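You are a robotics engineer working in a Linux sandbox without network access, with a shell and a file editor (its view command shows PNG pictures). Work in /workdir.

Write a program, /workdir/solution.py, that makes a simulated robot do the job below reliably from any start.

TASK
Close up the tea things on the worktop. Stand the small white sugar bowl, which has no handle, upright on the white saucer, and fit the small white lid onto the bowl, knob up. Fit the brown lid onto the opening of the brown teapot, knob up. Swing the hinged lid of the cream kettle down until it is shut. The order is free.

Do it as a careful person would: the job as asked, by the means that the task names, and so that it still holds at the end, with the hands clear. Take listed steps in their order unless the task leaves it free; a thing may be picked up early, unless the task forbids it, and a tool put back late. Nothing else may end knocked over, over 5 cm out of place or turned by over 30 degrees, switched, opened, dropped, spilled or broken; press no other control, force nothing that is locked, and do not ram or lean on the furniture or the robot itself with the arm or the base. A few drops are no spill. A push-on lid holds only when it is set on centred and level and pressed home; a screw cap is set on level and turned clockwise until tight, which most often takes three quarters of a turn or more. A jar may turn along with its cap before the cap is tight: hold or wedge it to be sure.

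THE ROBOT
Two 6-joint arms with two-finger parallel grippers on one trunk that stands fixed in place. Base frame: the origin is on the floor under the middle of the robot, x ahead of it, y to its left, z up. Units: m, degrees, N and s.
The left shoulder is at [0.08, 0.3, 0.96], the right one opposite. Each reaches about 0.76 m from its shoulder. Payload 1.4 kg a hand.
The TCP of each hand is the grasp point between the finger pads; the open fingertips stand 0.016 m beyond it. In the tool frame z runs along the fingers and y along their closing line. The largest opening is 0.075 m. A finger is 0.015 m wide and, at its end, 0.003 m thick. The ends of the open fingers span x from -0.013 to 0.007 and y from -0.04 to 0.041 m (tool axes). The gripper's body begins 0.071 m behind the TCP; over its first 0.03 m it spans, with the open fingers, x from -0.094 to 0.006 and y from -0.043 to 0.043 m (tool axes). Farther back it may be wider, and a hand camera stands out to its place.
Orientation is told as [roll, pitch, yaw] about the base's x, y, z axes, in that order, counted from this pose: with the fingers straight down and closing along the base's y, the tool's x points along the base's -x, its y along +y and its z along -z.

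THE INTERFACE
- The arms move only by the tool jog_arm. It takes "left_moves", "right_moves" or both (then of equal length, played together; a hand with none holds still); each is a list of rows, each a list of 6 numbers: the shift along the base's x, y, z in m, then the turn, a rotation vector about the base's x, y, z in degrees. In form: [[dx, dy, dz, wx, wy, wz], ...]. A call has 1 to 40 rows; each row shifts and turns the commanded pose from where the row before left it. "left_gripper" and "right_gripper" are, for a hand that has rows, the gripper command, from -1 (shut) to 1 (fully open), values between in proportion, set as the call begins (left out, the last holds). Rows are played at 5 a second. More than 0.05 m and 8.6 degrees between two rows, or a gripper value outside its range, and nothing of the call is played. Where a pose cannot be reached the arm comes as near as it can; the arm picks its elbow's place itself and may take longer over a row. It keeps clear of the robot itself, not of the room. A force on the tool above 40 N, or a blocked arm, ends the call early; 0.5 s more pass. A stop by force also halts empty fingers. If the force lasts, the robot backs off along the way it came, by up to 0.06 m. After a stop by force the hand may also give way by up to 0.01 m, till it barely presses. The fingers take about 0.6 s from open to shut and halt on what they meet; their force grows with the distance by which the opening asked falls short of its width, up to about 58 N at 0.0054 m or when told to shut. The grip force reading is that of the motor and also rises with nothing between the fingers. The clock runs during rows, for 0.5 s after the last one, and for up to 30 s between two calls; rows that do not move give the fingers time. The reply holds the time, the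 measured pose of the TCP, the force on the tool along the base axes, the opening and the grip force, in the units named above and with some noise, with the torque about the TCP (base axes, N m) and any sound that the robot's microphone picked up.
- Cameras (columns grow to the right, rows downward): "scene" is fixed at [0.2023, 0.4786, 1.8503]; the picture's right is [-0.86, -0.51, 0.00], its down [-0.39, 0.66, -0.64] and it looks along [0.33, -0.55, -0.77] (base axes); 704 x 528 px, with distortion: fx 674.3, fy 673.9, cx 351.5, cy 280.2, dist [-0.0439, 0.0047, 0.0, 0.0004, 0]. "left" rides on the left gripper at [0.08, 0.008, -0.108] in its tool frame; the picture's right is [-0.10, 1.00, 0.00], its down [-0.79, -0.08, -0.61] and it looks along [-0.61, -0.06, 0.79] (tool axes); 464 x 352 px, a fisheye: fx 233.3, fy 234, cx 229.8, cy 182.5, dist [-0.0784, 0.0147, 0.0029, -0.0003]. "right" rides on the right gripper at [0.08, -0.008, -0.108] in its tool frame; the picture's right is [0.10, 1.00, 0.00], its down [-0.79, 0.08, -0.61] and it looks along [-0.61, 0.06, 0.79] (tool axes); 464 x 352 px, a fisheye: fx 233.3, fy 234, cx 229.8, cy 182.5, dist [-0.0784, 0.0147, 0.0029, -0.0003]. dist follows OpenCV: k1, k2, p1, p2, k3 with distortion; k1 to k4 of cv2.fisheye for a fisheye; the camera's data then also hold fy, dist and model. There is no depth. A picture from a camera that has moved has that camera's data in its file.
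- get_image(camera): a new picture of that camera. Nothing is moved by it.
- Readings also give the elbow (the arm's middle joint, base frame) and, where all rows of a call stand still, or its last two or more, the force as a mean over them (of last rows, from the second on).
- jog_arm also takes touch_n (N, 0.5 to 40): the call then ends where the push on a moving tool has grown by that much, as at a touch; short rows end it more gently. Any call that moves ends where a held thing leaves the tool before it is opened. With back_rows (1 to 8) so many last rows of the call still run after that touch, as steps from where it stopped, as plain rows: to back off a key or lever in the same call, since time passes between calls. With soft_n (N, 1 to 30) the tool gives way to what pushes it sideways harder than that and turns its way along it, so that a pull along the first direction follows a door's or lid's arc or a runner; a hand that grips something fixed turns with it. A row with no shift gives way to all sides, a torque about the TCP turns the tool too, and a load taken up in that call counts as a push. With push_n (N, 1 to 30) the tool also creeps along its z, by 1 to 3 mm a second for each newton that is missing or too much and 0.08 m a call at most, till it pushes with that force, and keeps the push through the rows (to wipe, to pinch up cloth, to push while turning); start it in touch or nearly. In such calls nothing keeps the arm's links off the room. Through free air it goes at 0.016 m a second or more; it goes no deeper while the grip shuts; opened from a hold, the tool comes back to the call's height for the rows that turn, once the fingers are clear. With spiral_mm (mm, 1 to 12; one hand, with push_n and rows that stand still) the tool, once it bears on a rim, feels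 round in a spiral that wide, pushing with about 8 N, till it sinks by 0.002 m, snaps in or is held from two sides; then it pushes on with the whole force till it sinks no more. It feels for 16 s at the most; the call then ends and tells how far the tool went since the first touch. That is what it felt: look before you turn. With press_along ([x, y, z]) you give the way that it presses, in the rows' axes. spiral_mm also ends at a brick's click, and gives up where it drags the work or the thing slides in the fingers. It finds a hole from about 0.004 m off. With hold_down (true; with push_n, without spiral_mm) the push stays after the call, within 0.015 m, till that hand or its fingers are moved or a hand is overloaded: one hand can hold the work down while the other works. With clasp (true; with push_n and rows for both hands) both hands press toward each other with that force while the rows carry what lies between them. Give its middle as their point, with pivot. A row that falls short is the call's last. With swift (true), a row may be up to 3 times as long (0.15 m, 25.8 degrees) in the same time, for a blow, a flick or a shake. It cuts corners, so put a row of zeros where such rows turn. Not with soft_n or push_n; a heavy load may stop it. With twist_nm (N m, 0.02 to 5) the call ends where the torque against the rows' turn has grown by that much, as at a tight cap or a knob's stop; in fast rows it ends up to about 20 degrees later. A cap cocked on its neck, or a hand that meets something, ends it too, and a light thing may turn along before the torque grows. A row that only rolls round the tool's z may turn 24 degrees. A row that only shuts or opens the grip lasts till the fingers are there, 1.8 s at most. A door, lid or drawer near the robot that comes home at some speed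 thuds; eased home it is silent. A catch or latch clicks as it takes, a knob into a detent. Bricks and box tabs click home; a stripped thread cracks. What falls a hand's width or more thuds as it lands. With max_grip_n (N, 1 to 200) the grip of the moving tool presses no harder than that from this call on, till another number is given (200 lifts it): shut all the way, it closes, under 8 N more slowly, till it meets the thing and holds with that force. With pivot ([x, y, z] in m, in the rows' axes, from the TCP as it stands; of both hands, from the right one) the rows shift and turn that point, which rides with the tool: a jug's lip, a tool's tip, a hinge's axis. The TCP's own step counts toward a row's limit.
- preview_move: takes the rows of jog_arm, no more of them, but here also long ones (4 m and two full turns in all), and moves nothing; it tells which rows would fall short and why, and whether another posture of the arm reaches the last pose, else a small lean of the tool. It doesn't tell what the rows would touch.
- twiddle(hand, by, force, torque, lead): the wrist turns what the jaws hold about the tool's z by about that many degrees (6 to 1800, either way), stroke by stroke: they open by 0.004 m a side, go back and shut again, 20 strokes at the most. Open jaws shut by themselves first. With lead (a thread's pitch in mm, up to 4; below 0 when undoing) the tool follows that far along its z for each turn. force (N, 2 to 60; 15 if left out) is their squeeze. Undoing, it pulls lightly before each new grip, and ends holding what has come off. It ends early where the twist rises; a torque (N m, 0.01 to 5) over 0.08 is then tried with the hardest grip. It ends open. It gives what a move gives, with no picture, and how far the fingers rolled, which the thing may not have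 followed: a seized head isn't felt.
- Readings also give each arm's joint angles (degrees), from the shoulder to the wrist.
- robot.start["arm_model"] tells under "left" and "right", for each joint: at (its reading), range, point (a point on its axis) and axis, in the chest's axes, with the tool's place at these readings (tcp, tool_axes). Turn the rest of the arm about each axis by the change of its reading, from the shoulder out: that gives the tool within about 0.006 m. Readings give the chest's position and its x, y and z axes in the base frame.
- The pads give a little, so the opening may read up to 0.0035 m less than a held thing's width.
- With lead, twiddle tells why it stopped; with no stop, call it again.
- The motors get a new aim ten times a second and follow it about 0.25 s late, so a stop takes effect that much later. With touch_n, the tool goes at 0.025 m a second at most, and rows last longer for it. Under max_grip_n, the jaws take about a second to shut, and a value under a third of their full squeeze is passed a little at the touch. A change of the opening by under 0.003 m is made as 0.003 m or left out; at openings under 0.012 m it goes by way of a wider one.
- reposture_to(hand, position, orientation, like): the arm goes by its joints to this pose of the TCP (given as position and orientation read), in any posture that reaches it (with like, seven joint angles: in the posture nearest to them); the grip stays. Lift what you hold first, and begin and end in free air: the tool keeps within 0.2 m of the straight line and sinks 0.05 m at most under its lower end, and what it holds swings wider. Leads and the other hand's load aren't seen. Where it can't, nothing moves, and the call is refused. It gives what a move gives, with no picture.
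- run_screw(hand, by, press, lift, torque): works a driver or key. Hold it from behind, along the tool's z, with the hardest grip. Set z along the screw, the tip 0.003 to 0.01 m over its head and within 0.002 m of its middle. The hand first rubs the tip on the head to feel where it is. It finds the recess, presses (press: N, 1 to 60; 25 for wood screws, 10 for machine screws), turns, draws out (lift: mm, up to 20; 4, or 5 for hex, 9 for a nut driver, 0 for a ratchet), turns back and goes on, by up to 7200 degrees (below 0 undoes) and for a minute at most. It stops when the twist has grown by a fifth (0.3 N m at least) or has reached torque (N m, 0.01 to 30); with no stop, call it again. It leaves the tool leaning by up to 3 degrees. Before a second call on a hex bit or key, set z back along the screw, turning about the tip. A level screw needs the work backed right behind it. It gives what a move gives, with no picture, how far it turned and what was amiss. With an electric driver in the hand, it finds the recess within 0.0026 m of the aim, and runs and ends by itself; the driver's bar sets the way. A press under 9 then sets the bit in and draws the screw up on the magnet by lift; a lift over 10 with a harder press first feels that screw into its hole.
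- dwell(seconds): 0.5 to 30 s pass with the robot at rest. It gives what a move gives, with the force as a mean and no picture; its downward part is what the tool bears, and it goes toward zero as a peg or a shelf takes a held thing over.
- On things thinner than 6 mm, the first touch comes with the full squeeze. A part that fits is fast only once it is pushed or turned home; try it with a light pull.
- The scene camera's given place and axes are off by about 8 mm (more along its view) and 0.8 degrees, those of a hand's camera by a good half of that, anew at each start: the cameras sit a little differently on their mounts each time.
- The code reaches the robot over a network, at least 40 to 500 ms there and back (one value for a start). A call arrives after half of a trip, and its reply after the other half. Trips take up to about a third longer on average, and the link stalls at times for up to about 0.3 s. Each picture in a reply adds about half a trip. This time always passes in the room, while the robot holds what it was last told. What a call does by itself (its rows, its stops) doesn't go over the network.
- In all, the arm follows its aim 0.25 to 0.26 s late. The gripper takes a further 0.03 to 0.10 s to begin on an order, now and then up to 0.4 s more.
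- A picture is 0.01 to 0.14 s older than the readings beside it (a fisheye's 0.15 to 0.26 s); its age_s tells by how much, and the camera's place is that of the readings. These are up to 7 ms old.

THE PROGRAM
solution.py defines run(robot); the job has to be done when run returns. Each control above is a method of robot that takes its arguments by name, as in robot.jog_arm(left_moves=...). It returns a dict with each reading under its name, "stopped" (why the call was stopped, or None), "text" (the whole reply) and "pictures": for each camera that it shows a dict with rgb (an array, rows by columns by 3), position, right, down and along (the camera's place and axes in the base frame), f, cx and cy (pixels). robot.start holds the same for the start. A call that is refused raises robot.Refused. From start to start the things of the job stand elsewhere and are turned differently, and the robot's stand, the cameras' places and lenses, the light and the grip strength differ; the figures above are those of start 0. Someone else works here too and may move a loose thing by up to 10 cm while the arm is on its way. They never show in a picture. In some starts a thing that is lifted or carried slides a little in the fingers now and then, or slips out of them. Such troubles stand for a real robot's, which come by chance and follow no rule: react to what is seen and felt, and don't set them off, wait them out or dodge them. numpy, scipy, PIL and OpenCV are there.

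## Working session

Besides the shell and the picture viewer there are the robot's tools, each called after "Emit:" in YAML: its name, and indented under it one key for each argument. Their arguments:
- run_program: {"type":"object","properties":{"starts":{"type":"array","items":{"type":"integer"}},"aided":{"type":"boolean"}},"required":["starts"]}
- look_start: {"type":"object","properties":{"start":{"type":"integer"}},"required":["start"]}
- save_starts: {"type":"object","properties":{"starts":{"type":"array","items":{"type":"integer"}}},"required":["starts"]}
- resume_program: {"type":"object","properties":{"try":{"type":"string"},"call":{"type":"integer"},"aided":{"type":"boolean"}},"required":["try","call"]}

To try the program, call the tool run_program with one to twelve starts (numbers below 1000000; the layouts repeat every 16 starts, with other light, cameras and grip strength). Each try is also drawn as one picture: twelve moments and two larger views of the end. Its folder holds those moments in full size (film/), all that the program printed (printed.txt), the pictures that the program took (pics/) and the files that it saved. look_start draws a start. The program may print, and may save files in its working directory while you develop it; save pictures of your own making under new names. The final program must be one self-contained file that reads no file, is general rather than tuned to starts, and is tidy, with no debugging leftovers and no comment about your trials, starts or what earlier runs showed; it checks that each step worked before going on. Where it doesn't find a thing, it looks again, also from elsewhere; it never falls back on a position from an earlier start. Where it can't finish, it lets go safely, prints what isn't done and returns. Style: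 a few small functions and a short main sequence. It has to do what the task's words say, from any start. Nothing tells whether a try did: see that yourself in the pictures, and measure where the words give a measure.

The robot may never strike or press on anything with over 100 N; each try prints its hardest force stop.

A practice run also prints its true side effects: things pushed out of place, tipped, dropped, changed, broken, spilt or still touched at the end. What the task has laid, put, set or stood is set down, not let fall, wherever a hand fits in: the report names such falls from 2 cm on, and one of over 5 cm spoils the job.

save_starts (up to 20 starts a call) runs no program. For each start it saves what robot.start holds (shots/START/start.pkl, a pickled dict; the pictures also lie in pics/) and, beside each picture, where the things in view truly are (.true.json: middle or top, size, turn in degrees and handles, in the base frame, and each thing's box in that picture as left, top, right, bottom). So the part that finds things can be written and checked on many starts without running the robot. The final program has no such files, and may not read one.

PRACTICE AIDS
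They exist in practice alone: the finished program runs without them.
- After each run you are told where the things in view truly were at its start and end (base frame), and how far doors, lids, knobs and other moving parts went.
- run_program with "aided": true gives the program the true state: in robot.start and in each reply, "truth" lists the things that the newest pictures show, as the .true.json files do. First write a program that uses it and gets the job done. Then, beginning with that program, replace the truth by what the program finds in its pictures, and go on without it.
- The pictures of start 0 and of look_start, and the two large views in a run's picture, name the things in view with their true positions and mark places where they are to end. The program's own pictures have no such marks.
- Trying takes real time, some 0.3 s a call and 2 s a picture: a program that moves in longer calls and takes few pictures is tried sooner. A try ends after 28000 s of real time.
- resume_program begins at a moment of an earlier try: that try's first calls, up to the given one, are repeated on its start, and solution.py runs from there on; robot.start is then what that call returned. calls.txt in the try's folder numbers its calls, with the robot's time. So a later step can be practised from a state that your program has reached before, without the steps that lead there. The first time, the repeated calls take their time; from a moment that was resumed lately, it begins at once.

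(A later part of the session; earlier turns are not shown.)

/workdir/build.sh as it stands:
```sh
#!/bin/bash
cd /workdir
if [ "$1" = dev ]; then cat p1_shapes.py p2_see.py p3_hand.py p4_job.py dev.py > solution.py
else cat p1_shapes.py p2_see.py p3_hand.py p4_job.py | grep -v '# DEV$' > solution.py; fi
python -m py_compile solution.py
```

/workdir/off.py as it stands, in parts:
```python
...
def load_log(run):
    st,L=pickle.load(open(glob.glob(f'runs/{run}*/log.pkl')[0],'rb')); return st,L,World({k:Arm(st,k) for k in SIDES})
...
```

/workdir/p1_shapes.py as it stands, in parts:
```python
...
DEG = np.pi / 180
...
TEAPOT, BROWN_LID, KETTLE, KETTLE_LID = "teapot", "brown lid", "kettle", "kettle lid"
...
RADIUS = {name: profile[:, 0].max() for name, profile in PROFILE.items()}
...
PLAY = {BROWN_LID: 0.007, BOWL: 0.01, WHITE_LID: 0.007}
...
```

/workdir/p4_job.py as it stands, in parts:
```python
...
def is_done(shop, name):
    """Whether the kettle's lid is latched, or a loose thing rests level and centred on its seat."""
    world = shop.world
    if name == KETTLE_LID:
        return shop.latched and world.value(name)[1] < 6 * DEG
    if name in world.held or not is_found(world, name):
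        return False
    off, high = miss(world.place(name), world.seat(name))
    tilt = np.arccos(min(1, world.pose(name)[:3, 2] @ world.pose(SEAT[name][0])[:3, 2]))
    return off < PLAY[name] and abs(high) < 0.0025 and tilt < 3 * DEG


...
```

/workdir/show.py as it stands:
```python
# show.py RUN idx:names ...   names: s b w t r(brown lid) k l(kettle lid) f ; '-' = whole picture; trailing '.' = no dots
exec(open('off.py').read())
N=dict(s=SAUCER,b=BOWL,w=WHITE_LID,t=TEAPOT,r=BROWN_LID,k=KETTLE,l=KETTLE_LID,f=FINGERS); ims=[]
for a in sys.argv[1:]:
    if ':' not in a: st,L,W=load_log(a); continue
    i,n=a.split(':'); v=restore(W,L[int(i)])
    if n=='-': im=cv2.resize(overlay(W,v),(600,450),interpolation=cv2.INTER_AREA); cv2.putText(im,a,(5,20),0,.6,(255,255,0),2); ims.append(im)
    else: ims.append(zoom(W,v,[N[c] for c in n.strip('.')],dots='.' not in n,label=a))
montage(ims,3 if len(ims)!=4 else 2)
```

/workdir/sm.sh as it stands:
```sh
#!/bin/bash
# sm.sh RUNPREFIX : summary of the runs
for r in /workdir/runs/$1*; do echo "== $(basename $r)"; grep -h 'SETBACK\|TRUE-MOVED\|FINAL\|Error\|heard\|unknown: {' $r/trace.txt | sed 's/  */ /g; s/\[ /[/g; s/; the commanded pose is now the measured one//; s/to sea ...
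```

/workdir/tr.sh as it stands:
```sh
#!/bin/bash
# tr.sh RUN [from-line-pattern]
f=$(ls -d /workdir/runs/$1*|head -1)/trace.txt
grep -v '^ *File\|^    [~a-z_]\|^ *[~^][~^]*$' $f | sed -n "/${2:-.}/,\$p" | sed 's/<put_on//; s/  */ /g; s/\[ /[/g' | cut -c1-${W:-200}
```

```bash
cd /workdir && python - <<'E'
s=open('p4_job.py').read()
s=s.replace("return off < PLAY[name] and abs(high) < 0.0025 and tilt < 3 * DEG","return off < PLAY[name] and abs(high) + RADIUS[name] * tilt < 0.004")
open('p4_job.py','w').write(s)
E
./build.sh dev
```

```text
(no output)
```

Emit:
run_program:
  starts: [12,13,14,15,6,9]
  aided: true

```text
start 12: the program ran to its end; ended at 447 s after 254 calls; force stops 0; side effects: none; picture: runs/024_start12/film.png
truly, at the start (base frame, m): sugar bowl middle [0.55, 0.08, 0.942], turned 90.0 degrees; saucer middle [0.397, -0.087, 0.919], turned -111.0 degrees; sugar bowl lid middle [0.379, 0.124, 0.928], turned 84.0 degrees; teapot lid middle [0.37, -0.292, 0.93], turned -69.0 degrees; teapot middle [0.653, -0.269, 0.969], turned -173.0 degrees; kettle lid middle [0.699, 0.103, 1.166], turned to 81.8 degrees (shut 0.0, open 82.0); top pantry counter drawer middle [0.575, -0.119, 0.778], slid to 0.0 (shut 0.0, open 0.475); sponge middle [0.478, 0.19, 0.926]; mug middle [0.85, -0.182, 0.957], turned 90.0 degrees; kettle middle [0.7, 0.081, 1.008], turned 90.0 degrees
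truly, at the end (base frame, m): sugar bowl middle [0.396, -0.087, 0.947], turned 74.0 degrees; saucer middle [0.397, -0.087, 0.919], turned -111.0 degrees; sugar bowl lid middle [0.396, -0.088, 0.991], turned 63.0 degrees; teapot lid middle [0.65, -0.268, 1.039], turned -68.0 degrees; teapot middle [0.653, -0.269, 0.969], turned -173.0 degrees; kettle lid middle [0.699, 0.054, 1.109], turned to -0.0 degrees (shut 0.0, open 82.0); sponge middle [0.478, 0.19, 0.926]
truly, parts that move: kettle lid turns from 0 (shut) to 82 (open) degrees: 81.8 at the start, 0 to 81.8 on the way, -0 at the end; top pantry counter drawer slides from 0 (shut) to 475 (open) mm: 0 at the start, 0 to 0 on the way, 0 at the end; kettle switch turns from 0 (shut) to 14 (open) degrees: 0 at the start, 0 to 0 on the way, 0 at the end; second pantry counter drawer slides from 0 (shut) to 475 (open) mm: 0 at the start, 0 to 0 on the way, 0 at the end
Setback in put_on: out of reach
Setback in withdraw: out of reach
All done.
pics 106 cpu 37

start 13: the program ran to its end; ended at 647 s after 449 calls; force stops 0; side effects: none; picture: runs/024_start13/film.png
truly, at the start (base frame, m): sugar bowl middle [0.546, -0.02, 0.942], turned 75.0 degrees; saucer middle [0.401, -0.06, 0.919], turned -172.0 degrees; sugar bowl lid middle [0.37, 0.111, 0.928], turned -31.0 degrees; teapot lid middle [0.394, -0.245, 0.93], turned 174.0 degrees; teapot middle [0.655, -0.258, 0.969], turned 164.0 degrees; kettle lid middle [0.699, 0.103, 1.166], turned to 81.8 degrees (shut 0.0, open 82.0); top pantry counter drawer middle [0.575, -0.119, 0.778], slid to 0.0 (shut 0.0, open 0.475); sponge middle [0.478, 0.19, 0.926]; mug middle [0.85, -0.182, 0.957], turned 90.0 degrees; kettle middle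 [0.7, 0.081, 1.008], turned 90.0 degrees
truly, at the end (base frame, m): sugar bowl middle [0.399, -0.061, 0.947], turned 77.0 degrees; saucer middle [0.401, -0.06, 0.919], turned -172.0 degrees; sugar bowl lid middle [0.399, -0.061, 0.991], turned -47.0 degrees; teapot lid middle [0.653, -0.254, 1.039], turned 165.0 degrees; teapot middle [0.655, -0.258, 0.969], turned 164.0 degrees; kettle lid middle [0.699, 0.054, 1.109], turned to -0.0 degrees (shut 0.0, open 82.0); sponge middle [0.478, 0.19, 0.926]
truly, parts that move: kettle lid turns from 0 (shut) to 82 (open) degrees: 81.8 at the start, -0 to 81.8 on the way, -0 at the end; top pantry counter drawer slides from 0 (shut) to 475 (open) mm: 0 at the start, 0 to 0 on the way, 0 at the end; kettle switch turns from 0 (shut) to 14 (open) degrees: 0 at the start, 0 to 0 on the way, 0 at the end; second pantry counter drawer slides from 0 (shut) to 475 (open) mm: 0 at the start, 0 to 0 on the way, 0 at the end
All done.
pics 190 cpu 36

start 14: the program ran to its end; ended at 763 s after 645 calls; force stops 0; side effects: none; picture: runs/024_start14/film.png
truly, at the start (base frame, m): sugar bowl middle [0.531, -0.024, 0.942], turned -91.0 degrees; saucer middle [0.408, -0.194, 0.919], turned 14.0 degrees; sugar bowl lid middle [0.43, -0.03, 0.928], turned 90.0 degrees; teapot lid middle [0.369, -0.443, 0.93], turned 21.0 degrees; teapot middle [0.668, -0.348, 0.969], turned -56.0 degrees; kettle lid middle [0.699, 0.003, 1.166], turned to 81.8 degrees (shut 0.0, open 82.0); sponge middle [0.478, 0.09, 0.926]
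truly, at the end (base frame, m): sugar bowl middle [0.41, -0.194, 0.947], turned -113.0 degrees; saucer middle [0.408, -0.194, 0.919], turned 14.0 degrees; sugar bowl lid middle [0.411, -0.194, 0.991], turned 60.0 degrees; teapot lid middle [0.671, -0.351, 1.039], turned 40.0 degrees; teapot middle [0.668, -0.348, 0.969], turned -56.0 degrees; kettle lid middle [0.698, -0.046, 1.109], turned to -0.0 degrees (shut 0.0, open 82.0); top pantry counter drawer middle [0.575, -0.219, 0.778], slid to 0.0 (shut 0.0, open 0.475)
truly, parts that move: kettle lid turns from 0 (shut) to 82 (open) degrees: 81.8 at the start, 0 to 81.8 on the way, -0 at the end; top pantry counter drawer slides from 0 (shut) to 475 (open) mm: 0 at the start, 0 to 0 on the way, 0 at the end; kettle switch turns from 0 (shut) to 14 (open) degrees: 0 at the start, 0 to 0 on the way, 0 at the end; second pantry counter drawer slides from 0 (shut) to 475 (open) mm: 0 at the start, 0 to 0 on the way, 0 at the end
Setback in put_on: stopped in row 8 (right hand): the held thing left the tool; the commanded pose is now the measured one
Setback in put_on: stopped in row 7 (right hand): the held thing left the tool; the commanded pose is now the measured one
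All done.
pics 272 cpu 49

start 15: the program ran to its end; ended at 652 s after 313 calls; force stops 0; side effects: none; picture: runs/024_start15/film.png
truly, at the start (base frame, m): sugar bowl middle [0.55, 0.08, 0.942], turned 90.0 degrees; saucer middle [0.4, -0.086, 0.919], turned 5.0 degrees; sugar bowl lid middle [0.446, 0.067, 0.928], turned -4.0 degrees; teapot lid middle [0.371, -0.291, 0.93], turned -41.0 degrees; teapot middle [0.646, -0.153, 0.969], turned -161.0 degrees; kettle lid middle [0.699, 0.103, 1.166], turned to 81.8 degrees (shut 0.0, open 82.0); top pantry counter drawer middle [0.575, -0.119, 0.778], slid to 0.0 (shut 0.0, open 0.475); mug middle [0.85, -0.182, 0.957], turned 90.0 degrees; sponge middle [0.478, 0.19, 0.926]; kettle middle [0.7, 0.081, 1.008], turned 90.0 degrees; second pantry counter drawer middle [0.575, -0.119, 0.634], slid to 0.0 (shut 0.0, open 0.475)
truly, at the end (base frame, m): sugar bowl middle [0.399, -0.086, 0.947], turned 78.0 degrees; saucer middle [0.4, -0.086, 0.919], turned 5.0 degrees; sugar bowl lid middle [0.398, -0.086, 0.991], turned -22.0 degrees; teapot lid middle [0.64, -0.155, 1.039], turned -28.0 degrees; teapot middle [0.646, -0.153, 0.969], turned -161.0 degrees; kettle lid middle [0.702, 0.053, 1.109], turned to -0.0 degrees (shut 0.0, open 82.0); sponge middle [0.478, 0.19, 0.926]
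truly, parts that move: kettle lid turns from 0 (shut) to 82 (open) degrees: 81.8 at the start, 0 to 81.8 on the way, -0 at the end; top pantry counter drawer slides from 0 (shut) to 475 (open) mm: 0 at the start, 0 to 0 on the way, 0 at the end; second pantry counter drawer slides from 0 (shut) to 475 (open) mm: 0 at the start, 0 to 0 on the way, 0 at the end; kettle switch turns from 0 (shut) to 14 (open) degrees: 0 at the start, 0 to 0 on the way, 0 at the end
Setback in shut_kettle: out of reach
All done.
pics 129 cpu 34

start 6: the program ran to its end; ended at 585 s after 341 calls; force stops 0; side effects: none; picture: runs/024_start6/film.png
truly, at the start (base frame, m): sugar bowl middle [0.55, 0.08, 0.942], turned 90.0 degrees; saucer middle [0.42, -0.06, 0.919], turned 90.0 degrees; sugar bowl lid middle [0.406, 0.084, 0.928], turned -87.0 degrees; teapot lid middle [0.405, -0.222, 0.93], turned 170.0 degrees; teapot middle [0.652, -0.227, 0.969], turned 104.0 degrees; kettle lid middle [0.699, 0.103, 1.166], turned to 81.8 degrees (shut 0.0, open 82.0); sponge middle [0.478, 0.19, 0.926]; top pantry counter drawer middle [0.575, -0.119, 0.778], slid to 0.0 (shut 0.0, open 0.475); mug middle [0.85, -0.182, 0.957], turned 90.0 degrees; kettle middle [0.7, 0.081, 1.008], turned 90.0 degrees; second pantry counter drawer middle [0.575, -0.119, 0.634], slid to 0.0 (shut 0.0, open 0.475)
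truly, at the end (base frame, m): sugar bowl middle [0.421, -0.061, 0.947], turned 79.0 degrees; saucer middle [0.42, -0.06, 0.919], turned 90.0 degrees; sugar bowl lid middle [0.42, -0.061, 0.991], turned -101.0 degrees; teapot lid middle [0.651, -0.224, 1.039], turned 165.0 degrees; teapot middle [0.652, -0.227, 0.969], turned 104.0 degrees; kettle lid middle [0.698, 0.054, 1.109], turned to -0.0 degrees (shut 0.0, open 82.0); sponge middle [0.478, 0.19, 0.926]
truly, parts that move: kettle lid turns from 0 (shut) to 82 (open) degrees: 81.8 at the start, 0 to 81.8 on the way, -0 at the end; top pantry counter drawer slides from 0 (shut) to 475 (open) mm: 0 at the start, 0 to 0 on the way, 0 at the end; second pantry counter drawer slides from 0 (shut) to 475 (open) mm: 0 at the start, 0 to 0 on the way, 0 at the end; kettle switch turns from 0 (shut) to 14 (open) degrees: 0 at the start, 0 to 0 on the way, 0 at the end
All done.
pics 141 cpu 35

start 9: the program ran to its end; ended at 765 s after 587 calls; force stops 0; side effects: none; picture: runs/024_start9/film.png
truly, at the start (base frame, m): sugar bowl middle [0.557, 0.001, 0.942], turned -88.0 degrees; saucer middle [0.402, -0.112, 0.919], turned -11.0 degrees; sugar bowl lid middle [0.43, 0.02, 0.928], turned 90.0 degrees; teapot lid middle [0.413, -0.332, 0.93], turned 119.0 degrees; teapot middle [0.633, -0.236, 0.969], turned 109.0 degrees; kettle lid middle [0.699, 0.053, 1.166], turned to 81.8 degrees (shut 0.0, open 82.0); top pantry counter drawer middle [0.575, -0.169, 0.778], slid to 0.0 (shut 0.0, open 0.475); mug middle [0.85, -0.232, 0.957], turned 90.0 degrees; kettle middle [0.7, 0.031, 1.008], turned 90.0 degrees; sponge middle [0.478, 0.14, 0.926]; second pantry counter drawer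 middle [0.575, -0.169, 0.634], slid to 0.0 (shut 0.0, open 0.475)
truly, at the end (base frame, m): sugar bowl middle [0.4, -0.112, 0.947], turned -96.0 degrees; saucer middle [0.402, -0.112, 0.919], turned -11.0 degrees; sugar bowl lid middle [0.401, -0.112, 0.991], turned 78.0 degrees; teapot lid middle [0.635, -0.233, 1.039], turned 132.0 degrees; teapot middle [0.633, -0.236, 0.969], turned 109.0 degrees; kettle lid middle [0.697, 0.004, 1.109], turned to -0.0 degrees (shut 0.0, open 82.0); sponge middle [0.478, 0.14, 0.926]
truly, parts that move: kettle lid turns from 0 (shut) to 82 (open) degrees: 81.8 at the start, -0 to 81.8 on the way, -0 at the end; top pantry counter drawer slides from 0 (shut) to 475 (open) mm: 0 at the start, 0 to 0 on the way, 0 at the end; second pantry counter drawer slides from 0 (shut) to 475 (open) mm: 0 at the start, 0 to 0 on the way, 0 at the end; kettle switch turns from 0 (shut) to 14 (open) degrees: 0 at the start, 0 to 0 on the way, 0 at the end
Setback in put_on: stopped in row 9 (left hand): the held thing left the tool; the commanded pose is now the measured one
Setback in put_on: stopped in row 9 (right hand): the held thing left the tool; the commanded pose is now the measured one
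All done.
pics 246 cpu 55
```

```bash
cd /workdir && ./sm.sh 024; for r in runs/024*; do echo $r $(grep -c ' view<' $r/trace.txt) creepwaits, $(grep -c SAGGED $r/trace.txt) sagged; done
```

```text
== 024_start12
#83 t152 l press_down<latch_kettle_lid p [688 40 1146] o [17 -79 -40] w22.7 heard: click
!! SETBACK out of reach travel<let_go
!! SETBACK out of reach travel<withdraw
FINAL brown lid  [2.4 0.4 -0.2] tilt [0.5 -0.2] TRUE [0 1 1] 0
FINAL sugar bowl  [-0.8 -0.5 0.4] tilt [-0. 0.3] TRUE [-1 0 -1] 0
FINAL white lid  [0.1 -0.9 0. ] tilt [0.6 -0.5] TRUE [0 -1 0] 0
== 024_start13
#102 t174 l press_down<latch_kettle_lid p [691 42 1141] o [8 -79 -31] w22.4 heard: click
FINAL brown lid  [1.5 2.4 0.2] tilt [1.6 0.2] TRUE [1 3 1] 0
FINAL sugar bowl  [-1.5 -0.7 0.4] tilt [-0. 0.2] TRUE [-2 -1 -1] 0
FINAL white lid  [-0.2 -0.9 -0.1] tilt [0.5 -0.3] TRUE [0 0 0] 0
== 024_start14
#92 t150 l press_down<latch_kettle_lid p [680 -54 1159] o [141 -85 -172] w22.4 heard: click
 TRUE-MOVED white lid [0.43, -0.03, 0.928] -> [0.373, -0.016, 0.928] tilt 0
!! SETBACK stopped in row 8 (right hand): the held thing left the tool travel<carry
!! SETBACK stopped in row 7 (right hand): the held thing left the tool travel<carry
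FINAL brown lid  [2.2 -0.2 -0.8] tilt [-3. 0.4] TRUE [1 -1 1] 0
FINAL sugar bowl  [2.6 -0.2 0. ] tilt [-0.1 0. ] TRUE [2 0 -1] 0
FINAL white lid  [0.4 0.5 0.3] tilt [0.6 0.3] TRUE [1 0 0] 0
== 024_start15
!! SETBACK out of reach nudge<latch_kettle_lid
#85 t213 l press_down<latch_kettle_lid p [710 41 1107] o [-13 -79 -8] w22.7 heard: click
FINAL brown lid  [-2. -0.4 -0.6] tilt [-2.7 0.1] TRUE [-3 -1 1] 0
FINAL sugar bowl  [-0.9 -0.4 0. ] tilt [0.1 0.2] TRUE [-1 0 -1] 0
FINAL white lid  [-1. 0.3 0.1] tilt [0.3 -0.4] TRUE [-1 0 0] 0
== 024_start6
#98 t188 l press_down<latch_kettle_lid p [684 40 1147] o [-9 -79 -13] w22.4 heard: click
FINAL brown lid  [1.3 -0.8 0.1] tilt [-0.1 -0.2] TRUE [0 0 1] 0
FINAL sugar bowl  [1. -1.5 0.1] tilt [-0. 0.1] TRUE [1 -1 -1] 0
FINAL white lid  [-0.4 0.3 -0.1] tilt [0.6 -0.3] TRUE [-1 0 0] 0
== 024_start9
#99 t171 l press_down<latch_kettle_lid p [689 -8 1146] o [57 -87 -85] w22.6 stopped in row 16 (left hand): the arm was blocked heard: click stopped in
!! SETBACK stopped in row 9 (left hand): the held thing left the tool travel<carry
 TRUE-MOVED sugar bowl [0.554, 0.004, 0.945] -> [0.534, -0.025, 0.942] tilt 0
 TRUE-MOVED sugar bowl [0.534, -0.025, 0.942] -> [0.549, -0.084, 0.942] tilt 0
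!! SETBACK stopped in row 9 (right hand): the held thing left the tool travel<carry
 TRUE-MOVED sugar bowl [0.546, -0.087, 0.946] -> [0.538, -0.043, 0.942] tilt 0
FINAL brown lid  [2.8 -0.2 0.3] tilt [2.4 -0.5] TRUE [3 0 1] 0
FINAL sugar bowl  [-1.6 0.1 -0.1] tilt [-0.1 -0.1] TRUE [-2 0 -1] 0
FINAL white lid  [0.7 0.4 0.3] tilt [0.5 0.3] TRUE [1 0 0] 0
runs/024_start12 27 creepwaits, 0 sagged
runs/024_start13 140 creepwaits, 0 sagged
runs/024_start14 219 creepwaits, 0 sagged
runs/024_start15 61 creepwaits, 0 sagged
runs/024_start6 88 creepwaits, 0 sagged
runs/024_start9 186 creepwaits, 2 sagged
```

```bash
cd /workdir; W=150 ./tr.sh 024_start14 | sed -n 1,40p; for r in runs/024*; do grep -o ' c[0-9.]* ' $r/trace.txt | tr -d ' c' | sort -n | awk '{a[NR]=$1} END{print a[1],a[int(NR/4)],a[int(NR/2)],a[int(3*NR/4)],a[NR]}'; done
```

```text
#1 t4 l travel<rise p [240 500 1080] o [0 -32 48] w74.9 
#2 t7 r travel<rise p [298 -309 1100] o [0 -32 -2] w74.9 
 look0 s 
 SEARCH 1 saucer True [([93], [382, -200, 910]), ([91], [381, -184, 910]), ([16], [657, -54, 910]), ([16], [654, -35, 910])]
 SEARCH 1 sugar bowl True [([77], [508, -39, 910]), ([77], [507, -27, 910]), ([19], [393, -9, 910]), ([19], [393, -21, 910])]
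 SEARCH 1 white lid True [([75], [405, -50, 910]), ([75], [405, -39, 910]), ([43], [508, -39, 968]), ([11], [467, 65, 910])]
 SEARCH 1 teapot True [([36], [645, -371, 910])]
 SEARCH 1 brown lid False [([22], [348, -466, 910]), ([22], [348, -455, 910]), ([16], [645, -372, 1018]), ([0], [640, -500, 910])]
 SEARCH 1 kettle True [([40], [674, -61, 910]), ([40], [682, -70, 910]), ([39], [674, -70, 910])]
#4 t16 l travel<survey p [329 201 1100] o [0 -32 -20] w74.9 
#6 t17 l view<survey p [329 201 1100] o [0 -32 -20] w74.9 
#8 t18 l view<survey p [329 201 1100] o [0 -32 -20] w74.9 
#10 t20 l view<survey p [329 201 1100] o [0 -32 -20] w74.9 
#12 t21 l view<survey p [329 201 1100] o [0 -32 -20] w74.9 
 look1 l sau+86,96 sug+52,82 whi+87,80 tea+49,83 ket+34,62>63 miss [-15.7 8.6 -9.3] c0.8 
#13 t26 l travel<survey p [251 507 1088] o [0 -36 45] w74.9 
#14 t28 r travel<survey p [330 -239 1100] o [0 -32 12] w74.9 
 look2 r sau+95,94 sug+67,87 whi+89,86 tea+62,87 ket+59,83 miss [-13.2 -1.4 2.5] c0.5 
#16 t30 r travel<survey p [314 -313 1098] o [2 -32 -9] w74.9 
 SEARCH 3 brown lid True [([68, 50, 21], [358, -444, 910]), ([68, 50, 21], [357, -445, 910]), ([67, 51, 21], [358, -444, 910]), ([67, 51, 21], [358, -
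 SEARCH 3 kettle lid True [([39, 28, 0], [88, 80]), ([40, 27, 0], [88, 80]), ([39, 28, 0], [88, 81]), ([39, 28, 0], [88, 81])]
 SURVEYED done: [] unknown: set()
#17 t39 l travel p [339 196 1113] o [0 -36 -23] w74.9 
#18 t43 l travel<tip_kettle_lid p [512 33 1213] o [2 -62 -35] w74.9 
#20 t44 l view<tip_kettle_lid p [512 33 1213] o [2 -62 -35] w74.9 
#22 t46 l view<tip_kettle_lid p [512 33 1213] o [2 -62 -35] w74.9 
#24 t47 l view<tip_kettle_lid p [512 33 1213] o [2 -62 -35] w74.9 
#26 t48 l view<tip_kettle_lid p [512 33 1212] o [2 -62 -35] w74.9 
 look3 l tea+69,86 ket+55,62>65 kl+72,60>64 klid [88.6 81.1] [81.8] miss [4.2 -4.5 -4.4] c1.2 
#27 t51 l travel<tip_kettle_lid p [585 36 1222] o [7 -74 -35] w74.9 
#29 t52 l view<tip_kettle_lid p [585 36 1222] o [7 -74 -35] w74.9 
#31 t53 l view<tip_kettle_lid p [585 36 1222] o [7 -74 -35] w74.9 
#33 t54 l view<tip_kettle_lid p [585 36 1222] o [7 -74 -35] w74.9 
#35 t56 l view<tip_kettle_lid p [585 36 1221] o [7 -74 -35] w74.9 
 look4 l tea+69,85 ket+36,63>65 kl+71,76 klid [89.2 81.7] [81.8] miss [-5.3 -2. 3.7] c1.5 
#36 t58 l grip<tip_kettle_lid p [586 36 1220] o [6 -74 -35] w0.0 
#37 t60 l travel<tip_kettle_lid p [646 39 1223] o [24 -84 -49] w0.0 
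#38 t70 l travel<tip_kettle_lid p [652 -59 1158] o [22 -85 -55] w0.0 
#39 t72 l travel<tip_kettle_lid p [652 -59 1158] o [22 -85 -55] w0.0 
#40 t75 l travel<tip_kettle_lid p [586 -57 1185] o [6 -75 -42] w0.0 
0.1 0.2 0.3 0.5 1.2
0.1 0.4 0.6 0.7 1.2
0.2 0.5 0.6 0.8 1.8
0.1 0.4 0.5 0.6 1.0
0.3 0.4 0.5 0.7 1.4
0.1 0.3 0.6 0.8 2.0
```

```bash
cd /workdir && W=170 ./tr.sh 024_start15 "tip_kettle" | grep -v ' view<' | sed -n 1,62p
```

```text
#11 t39 l travel<tip_kettle_lid p [527 141 1170] o [-3 -50 -14] w75.0 
 look3 l tea+72,84 ket+62,72>74 kl+79,84 klid [90.4 81.6] [81.8] miss [8. -0.4 -4. ] c0.5 
#13 t43 l travel<tip_kettle_lid p [603 141 1167] o [-5 -61 -10] w75.0 
 look4 l tea+67,80 ket+47,69>66 kl+67,83 klid [90.2 81.5] [81.8] miss [2.5 0.7 -5.6] c0.5 
#15 t46 l grip<tip_kettle_lid p [605 141 1165] o [-5 -61 -10] w0.0 
#16 t48 l travel<tip_kettle_lid p [666 140 1171] o [-10 -72 -3] w0.0 
#17 t59 l travel<tip_kettle_lid p [663 42 1126] o [-10 -70 -12] w0.0 
#18 t62 l travel<tip_kettle_lid p [602 44 1121] o [-5 -59 -18] w0.0 
#19 t64 l grip<latch_kettle_lid p [602 44 1123] o [-5 -59 -18] w49.6 
#20 t68 l travel<latch_kettle_lid p [633 75 1137] o [-14 -74 -7] w49.6 
 look5 l tea+60,88 ket+32,50>64 kl+63,82 klid [89.3 2.7] [2.9] miss [4. -1.7 -12.3] c0.4 
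#22 t74 l nudge<latch_kettle_lid p [666 62 1154] o [-15 -77 -5] w49.6 
 look6 l tea+33,63>63 ket+32,56>57 kl+77,67 klid [88.2 2.6] [2.9] miss [-3.6 2.8 18. ] c0.4 
#24 t78 l nudge<latch_kettle_lid p [670 61 1142] o [-14 -76 -7] w49.6 
 look7 l tea+38,74>74 ket+30,54>56 kl+62,72 klid [87.5 2.6] [2.9] miss [0.1 1.7 5.7] c0.5 
#28 t86 l nudge<latch_kettle_lid p [691 51 1122] o [-12 -75 -8] w49.6 
 look8 l tea+41,82 ket+33,34>71 kl+49,81 klid [86.9 2.6] [2.9] miss [1.9 -2.2 -6.4] c0.6 
#30 t91 l nudge<latch_kettle_lid p [696 48 1118] o [-12 -74 -8] w49.6 
 look9 l tea+44,58>73 ket+25,33>63 kl+37,82 klid [86.1 2.7] [2.9] miss [4.4 -1.4 -16.5] c0.9 
!! SETBACK out of reach nudge<latch_kettle_lid
#39 t102 l grip<withdraw p [696 48 1117] o [-12 -74 -8] w49.6 
#40 t111 l travel<withdraw p [246 425 1085] o [-1 -29 37] w49.6 
#41 t113 l travel<withdraw p [224 484 1078] o [-1 -29 52] w49.6 
#42 t115 l grip<withdraw p [224 484 1077] o [-1 -29 52] w74.6 
 look10 s sau+96,97 sug+83,95 whi+86,90 tea+68,81 bro+84,84 ket+56,61>68 
#44 t121 l travel<survey p [312 212 1098] o [-1 -28 -15] w74.6 
 look11 l sau+96,97 sug+66,89 whi+89,84 tea+41,52>66 bro+85,87 ket-52,33>43 miss [-1.4 7. 9.9] c0.4 
#46 t127 l travel<survey p [227 483 1066] o [-1 -27 52] w74.6 
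#47 t129 r travel<survey p [312 -238 1099] o [2 -31 14] w75.0 
 look12 r sau+95,95 sug+63,87 whi+91,87 tea+71,87 bro+70,81 ket+27,34>79 miss [0.8 -2.1 0.6] c0.5 
#49 t132 r travel<survey p [281 -300 1095] o [2 -31 0] w75.0 
 SEARCH 3 kettle lid True [([66, 45, 0], [84, 3]), ([68, 41, 0], [74, 3]), ([42, 18, 0], [139, 5]), ([36, 10, 1], [169, 6])]
 SURVEYED done: [] unknown: set()
#50 t139 l travel p [316 209 1088] o [-1 -26 -16] w74.6 
#51 t141 l grip<latch_kettle_lid p [316 209 1088] o [-1 -27 -17] w49.6 
#52 t146 l travel<latch_kettle_lid p [634 71 1143] o [-19 -79 -2] w49.6 
 look13 l tea+51,87 ket+30,59>64 kl+63,88 klid [84.1 2.8] [2.9] miss [2. -1.1 0.3] c0.6 
#54 t152 l nudge<latch_kettle_lid p [668 57 1131] o [-17 -79 -4] w49.6 
 look14 l tea+40,76 ket+32,62>62 kl+52,90 klid [82.8 2.7] [2.9] miss [-0.7 -2.1 -0.5] c0.7 
#63 t165 l nudge<latch_kettle_lid p [687 51 1122] o [-17 -78 -4] w49.6 
 look15 l tea+39,74>75 ket+33,63>68 kl+34,83 klid [82.8 2.7] [2.9] miss [-2.4 -1.6 -0.7] c1.0 
#72 t179 l nudge<latch_kettle_lid p [708 44 1115] o [-17 -79 -3] w49.6 
 look16 l tea+35,70>71 ket+26,32>66 kl+25,64 klid [82.8 2.7] [2.9] miss [0.6 -3.2 -2.6] c0.7 
#81 t191 l grip<latch_kettle_lid p [708 44 1112] o [-17 -79 -4] w22.5 
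#82 t196 l press_down<latch_kettle_lid p [708 44 1111] o [-16 -79 -4] w22.5 
#83 t202 l press_down<latch_kettle_lid p [710 44 1113] o [-16 -79 -5] w22.7 
#84 t208 l press_down<latch_kettle_lid p [709 44 1112] o [-16 -79 -4] w22.5 
#85 t213 l press_down<latch_kettle_lid p [710 41 1107] o [-13 -79 -8] w22.7 heard: click
#86 t215 l grip<latch_kettle_lid p [710 42 1107] o [-13 -79 -8] w49.7 
#87 t221 l travel<latch_kettle_lid p [638 72 1140] o [-14 -78 -7] w49.7 
#88 t223 l grip<withdraw p [638 72 1140] o [-14 -78 -7] w49.7 
#89 t232 l travel<withdraw p [225 487 1074] o [-1 -27 53] w49.7 
#90 t233 l travel<withdraw p [225 487 1074] o [-1 -27 53] w49.7 
#91 t235 l grip<withdraw p [225 488 1074] o [-1 -28 53] w74.8 
 look17 s sau+96,98 sug+83,96 whi+86,90 tea+71,82 bro+84,84 ket+62,80 kl+74,75 
#93 t241 l travel<survey p [312 212 1096] o [-1 -27 -16] w74.8 
 look18 l sau+92,98 sug+67,87 whi+88,86 tea+36,64>64 bro+89,86 ket+52,73>73 kl+77,86 miss [0.1 6.3 6.2] c0.4 
#95 t247 l travel<survey p [225 482 1068] o [-1 -27 52] w74.8 
#96 t249 r travel<survey p [309 -234 1100] o [2 -31 14] w75.0 
 look19 r sau+96,96 sug+63,89 whi+90,84 tea+76,88 bro+74,87 ket+36,68>70 miss [0.2 2.6 1.6] c0.4 
#98 t253 r travel<survey p [278 -303 1098] o [2 -31 -1] w75.0 
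 SURVEYED done: ['kettle lid'] unknown: set()
```

```bash
cd /workdir && W=170 ./tr.sh 024_start12 | grep -v ' view<' | grep -B14 -A14 'SETBACK out of reach travel<let_go'
```

```text
 look45 l sau+68,87 sug+58,82 tea+30,50>52 ket+47,92 miss [-0.2 -0.8 -2.4] c0.4 
 held sugar bowl to seat [1.5 -2.9 25.1] tilt [-1.8 2. ] TRUE [1 -2 24] 3 inhand [-1.4 -2.4 -2.4] [2.8 -7.2]
#168 t309 l nudge<lower_onto_seat p [365 -118 1018] o [-2 -28 -48] w5.4 
 look46 l sau+68,89 sug+62,83 tea+28,56>57 ket+49,91 miss [-0. -1.6 -0.9] c0.5 
 held sugar bowl to seat [0.5 -1.9 26.9] tilt [-1.7 1.3] TRUE [0 -1 26] 2 inhand [-1.1 -2.4 -2.8] [3. -7.4]
#170 t312 l nudge<lower_onto_seat p [366 -117 1008] o [-2 -27 -48] w5.4 
 look47 l sau+71,86 sug+66,86 tea+33,62>68 ket+46,91 miss [-0.5 -0.7 0.5] c0.4 
 held sugar bowl to seat [-0.4 -0.6 16.5] tilt [-0.9 0.7] TRUE [-1 0 15] 1 inhand [-1. -2.3 -2.9] [3. -7.5]
#172 t315 l nudge<lower_onto_seat p [366 -117 992] o [-2 -26 -48] w5.4 
 look48 l sau+71,89 sug+68,87 tea+31,66>65 ket+42,95 miss [-1.3 -0.3 3.9] c0.5 
 held sugar bowl to seat [-0.9 -0.3 1.1] tilt [-0.3 0.1] TRUE [-1 0 0] 1 inhand [-1. -2.3 -2.8] [2.9 -7.5]
#174 t316 l grip<let_go p [368 -119 997] o [-2 -27 -48] w25.2 
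#175 t320 l travel<let_go p [361 -109 1031] o [-3 -27 -48] w25.2 
 look49 l sau+74,90 sug+73,87 tea+34,68>69 ket+58,90 miss [1.4 -1.4 1.6] c0.5 
!! SETBACK out of reach travel<let_go
#177 t321 l grip<withdraw p [360 -109 1032] o [-3 -28 -48] w30.2 
!! SETBACK out of reach travel<withdraw
 look50 s sau+77,80 whi+84,93 tea+52,73>74 bro+45,70 ket+66,68>68 kl+71,70 
#179 t326 l travel<survey p [339 193 1106] o [2 -35 -24] w30.2 
 look51 l sau+78,82 whi+85,84 tea+71,86 bro+50,78 ket+56,81 kl+82,88 miss [4.4 -1.3 2.3] c0.6 
#181 t331 l travel<survey p [245 501 1081] o [2 -34 44] w30.2 
#182 t333 r travel<survey p [329 -246 1098] o [-3 -31 14] w74.5 
 look52 r sau+77,70>71 whi+91,86 tea+67,94 bro+38,61 ket+46,87 miss [-0.4 -0.1 0.8] c0.2 
#184 t336 r travel<survey p [299 -316 1099] o [-3 -31 -1] w74.5 
 SEARCH 3 sugar bowl True [([59, 58, 54], [397, -82, 915]), ([59, 58, 54], [397, -82, 915]), ([59, 58, 54], [397, -82, 915]), ([16, 2, 2], [463, 186, 910])]
 SURVEYED done: ['kettle lid', 'brown lid', 'sugar bowl'] unknown: set()
#185 t342 l travel<pick_up p [335 197 1103] o [2 -33 -23] w30.2 
#186 t344 l grip<pick_up p [336 197 1103] o [2 -34 -23] w45.4 
 look53 l sau+76,90 sug+67,89 whi+83,80 tea+73,89 bro+51,71 ket+62,86 kl+83,85 miss [1.4 3.4 -1.1] c0.3 
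```

```bash
cd /workdir && python show.py 024_start15 5:- 7:- 8:- 9:- 14:- 15:- && cat > t31.py <<'E'
exec(open('off.py').read())
st,L,W=load_log(sys.argv[1])
for i in range(int(sys.argv[2]),int(sys.argv[3])):
    e=L[i]; s=e['state']
    print(i,e['camera'][0],'ket',(s[W.slots[KETTLE]][:3]*1000).round(),'tea',(s[W.slots[TEAPOT]][:2]*1000).round(),'off',np.degrees(s[W.slots['left joints']]).round(1),'q',None if e['joints'] is None else np.degrees(e['joints']).round().astype(int),[t['pivot'] for t in e['truth'] if t['name']=='kettle lid'])
E
python t31.py 024_start15 1 19
```

```text
1 l ket [698.  60. 910.] tea [ 642. -146.] off [ 0.3 -4.8  1.5 -1.6 -0.1 -2.9] q [ 20 -11  90  70  90   0] [[0.7, 0.112, 1.109]]
2 r ket [705.  57. 910.] tea [ 650. -149.] off [ 0.7 -3.8  0.9 -2.2  0.2 -2.4] q [ 12 -13  91  70  90   0] [[0.7, 0.112, 1.109]]
3 l ket [708.  53. 910.] tea [ 651. -152.] off [ 0.3 -2.   0.7 -2.9 -0.4 -3.5] q [18 29 34 67 90  3] [[0.7, 0.112, 1.109]]
4 l ket [710.  52. 910.] tea [ 653. -153.] off [ 0.2 -1.7  0.8 -3.2 -0.7 -3.7] q [16 33 37 48 90  3] [[0.7, 0.112, 1.109]]
5 l ket [716.  49. 910.] tea [ 655. -154.] off [ 0.4 -1.5  1.  -3.7 -0.7 -3.5] q [21 29 63 13 91  4] [[0.7, 0.112, 1.109]]
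6 l ket [718.  48. 910.] tea [ 656. -154.] off [ 0.3 -1.   0.6 -3.7 -0.7 -3.6] q [21 40 45 18 91  4] [[0.7, 0.112, 1.109]]
7 l ket [719.  48. 910.] tea [ 658. -154.] off [ 0.3 -0.7  0.3 -3.9 -0.7 -3.6] q [21 41 44 18 91  4] [[0.7, 0.112, 1.109]]
8 l ket [723.  44. 910.] tea [ 660. -154.] off [ 0.4 -0.1 -0.1 -3.9 -0.8 -3.7] q [22 52 29 25 91  4] [[0.7, 0.112, 1.109]]
9 l ket [732.  40. 910.] tea [ 670. -161.] off [ 0.4  0.6 -0.4 -3.9 -0.8 -3.7] q [22 57 19 29 91  4] [[0.7, 0.112, 1.109]]
10 s ket [731.  38. 910.] tea [ 665. -156.] off [ 0.6  0.8 -0.9 -3.7 -0.8 -3.8] q None [[0.7, 0.111, 1.109]]
11 l ket [732.  38. 910.] tea [ 659. -152.] off [-0.  -0.1 -1.1 -3.7 -0.6 -3.4] q [ 19 -11  89  75  91   4] [[0.7, 0.111, 1.109]]
12 r ket [721.  50. 910.] tea [ 661. -155.] off [-0.  -0.5 -0.7 -3.9 -0.5 -3.4] q [ 13 -15  92  72  88  -1] [[0.7, 0.111, 1.109]]
13 l ket [720.  49. 910.] tea [ 661. -156.] off [ 0.  -0.6  0.2 -4.3 -0.5 -3.5] q [22 27 70  4 91  4] [[0.7, 0.111, 1.109]]
14 l ket [720.  49. 910.] tea [ 662. -156.] off [ 0.1 -0.4  0.3 -4.7 -0.6 -3.5] q [22 37 55  8 90  4] [[0.7, 0.111, 1.109]]
15 l ket [721.  49. 910.] tea [ 662. -156.] off [ 0.3 -0.4  0.2 -4.5 -0.6 -3.6] q [22 44 46 11 90  3] [[0.7, 0.111, 1.109]]
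16 l ket [724.  45. 910.] tea [ 663. -156.] off [ 0.5 -0.1  0.1 -4.4 -0.6 -3.6] q [21 53 32 16 90  4] [[0.7, 0.111, 1.109]]
17 s ket [725.  47. 910.] tea [ 664. -155.] off [ 0.3 -0.1 -0.  -4.3 -0.9 -3.6] q None [[0.702, 0.111, 1.109]]
18 l ket [725.  47. 910.] tea [ 664. -156.] off [-0.  -0.2 -0.6 -4.5 -0.6 -3.4] q [ 19 -11  89  75  90   3] [[0.702, 0.111, 1.109]]
```

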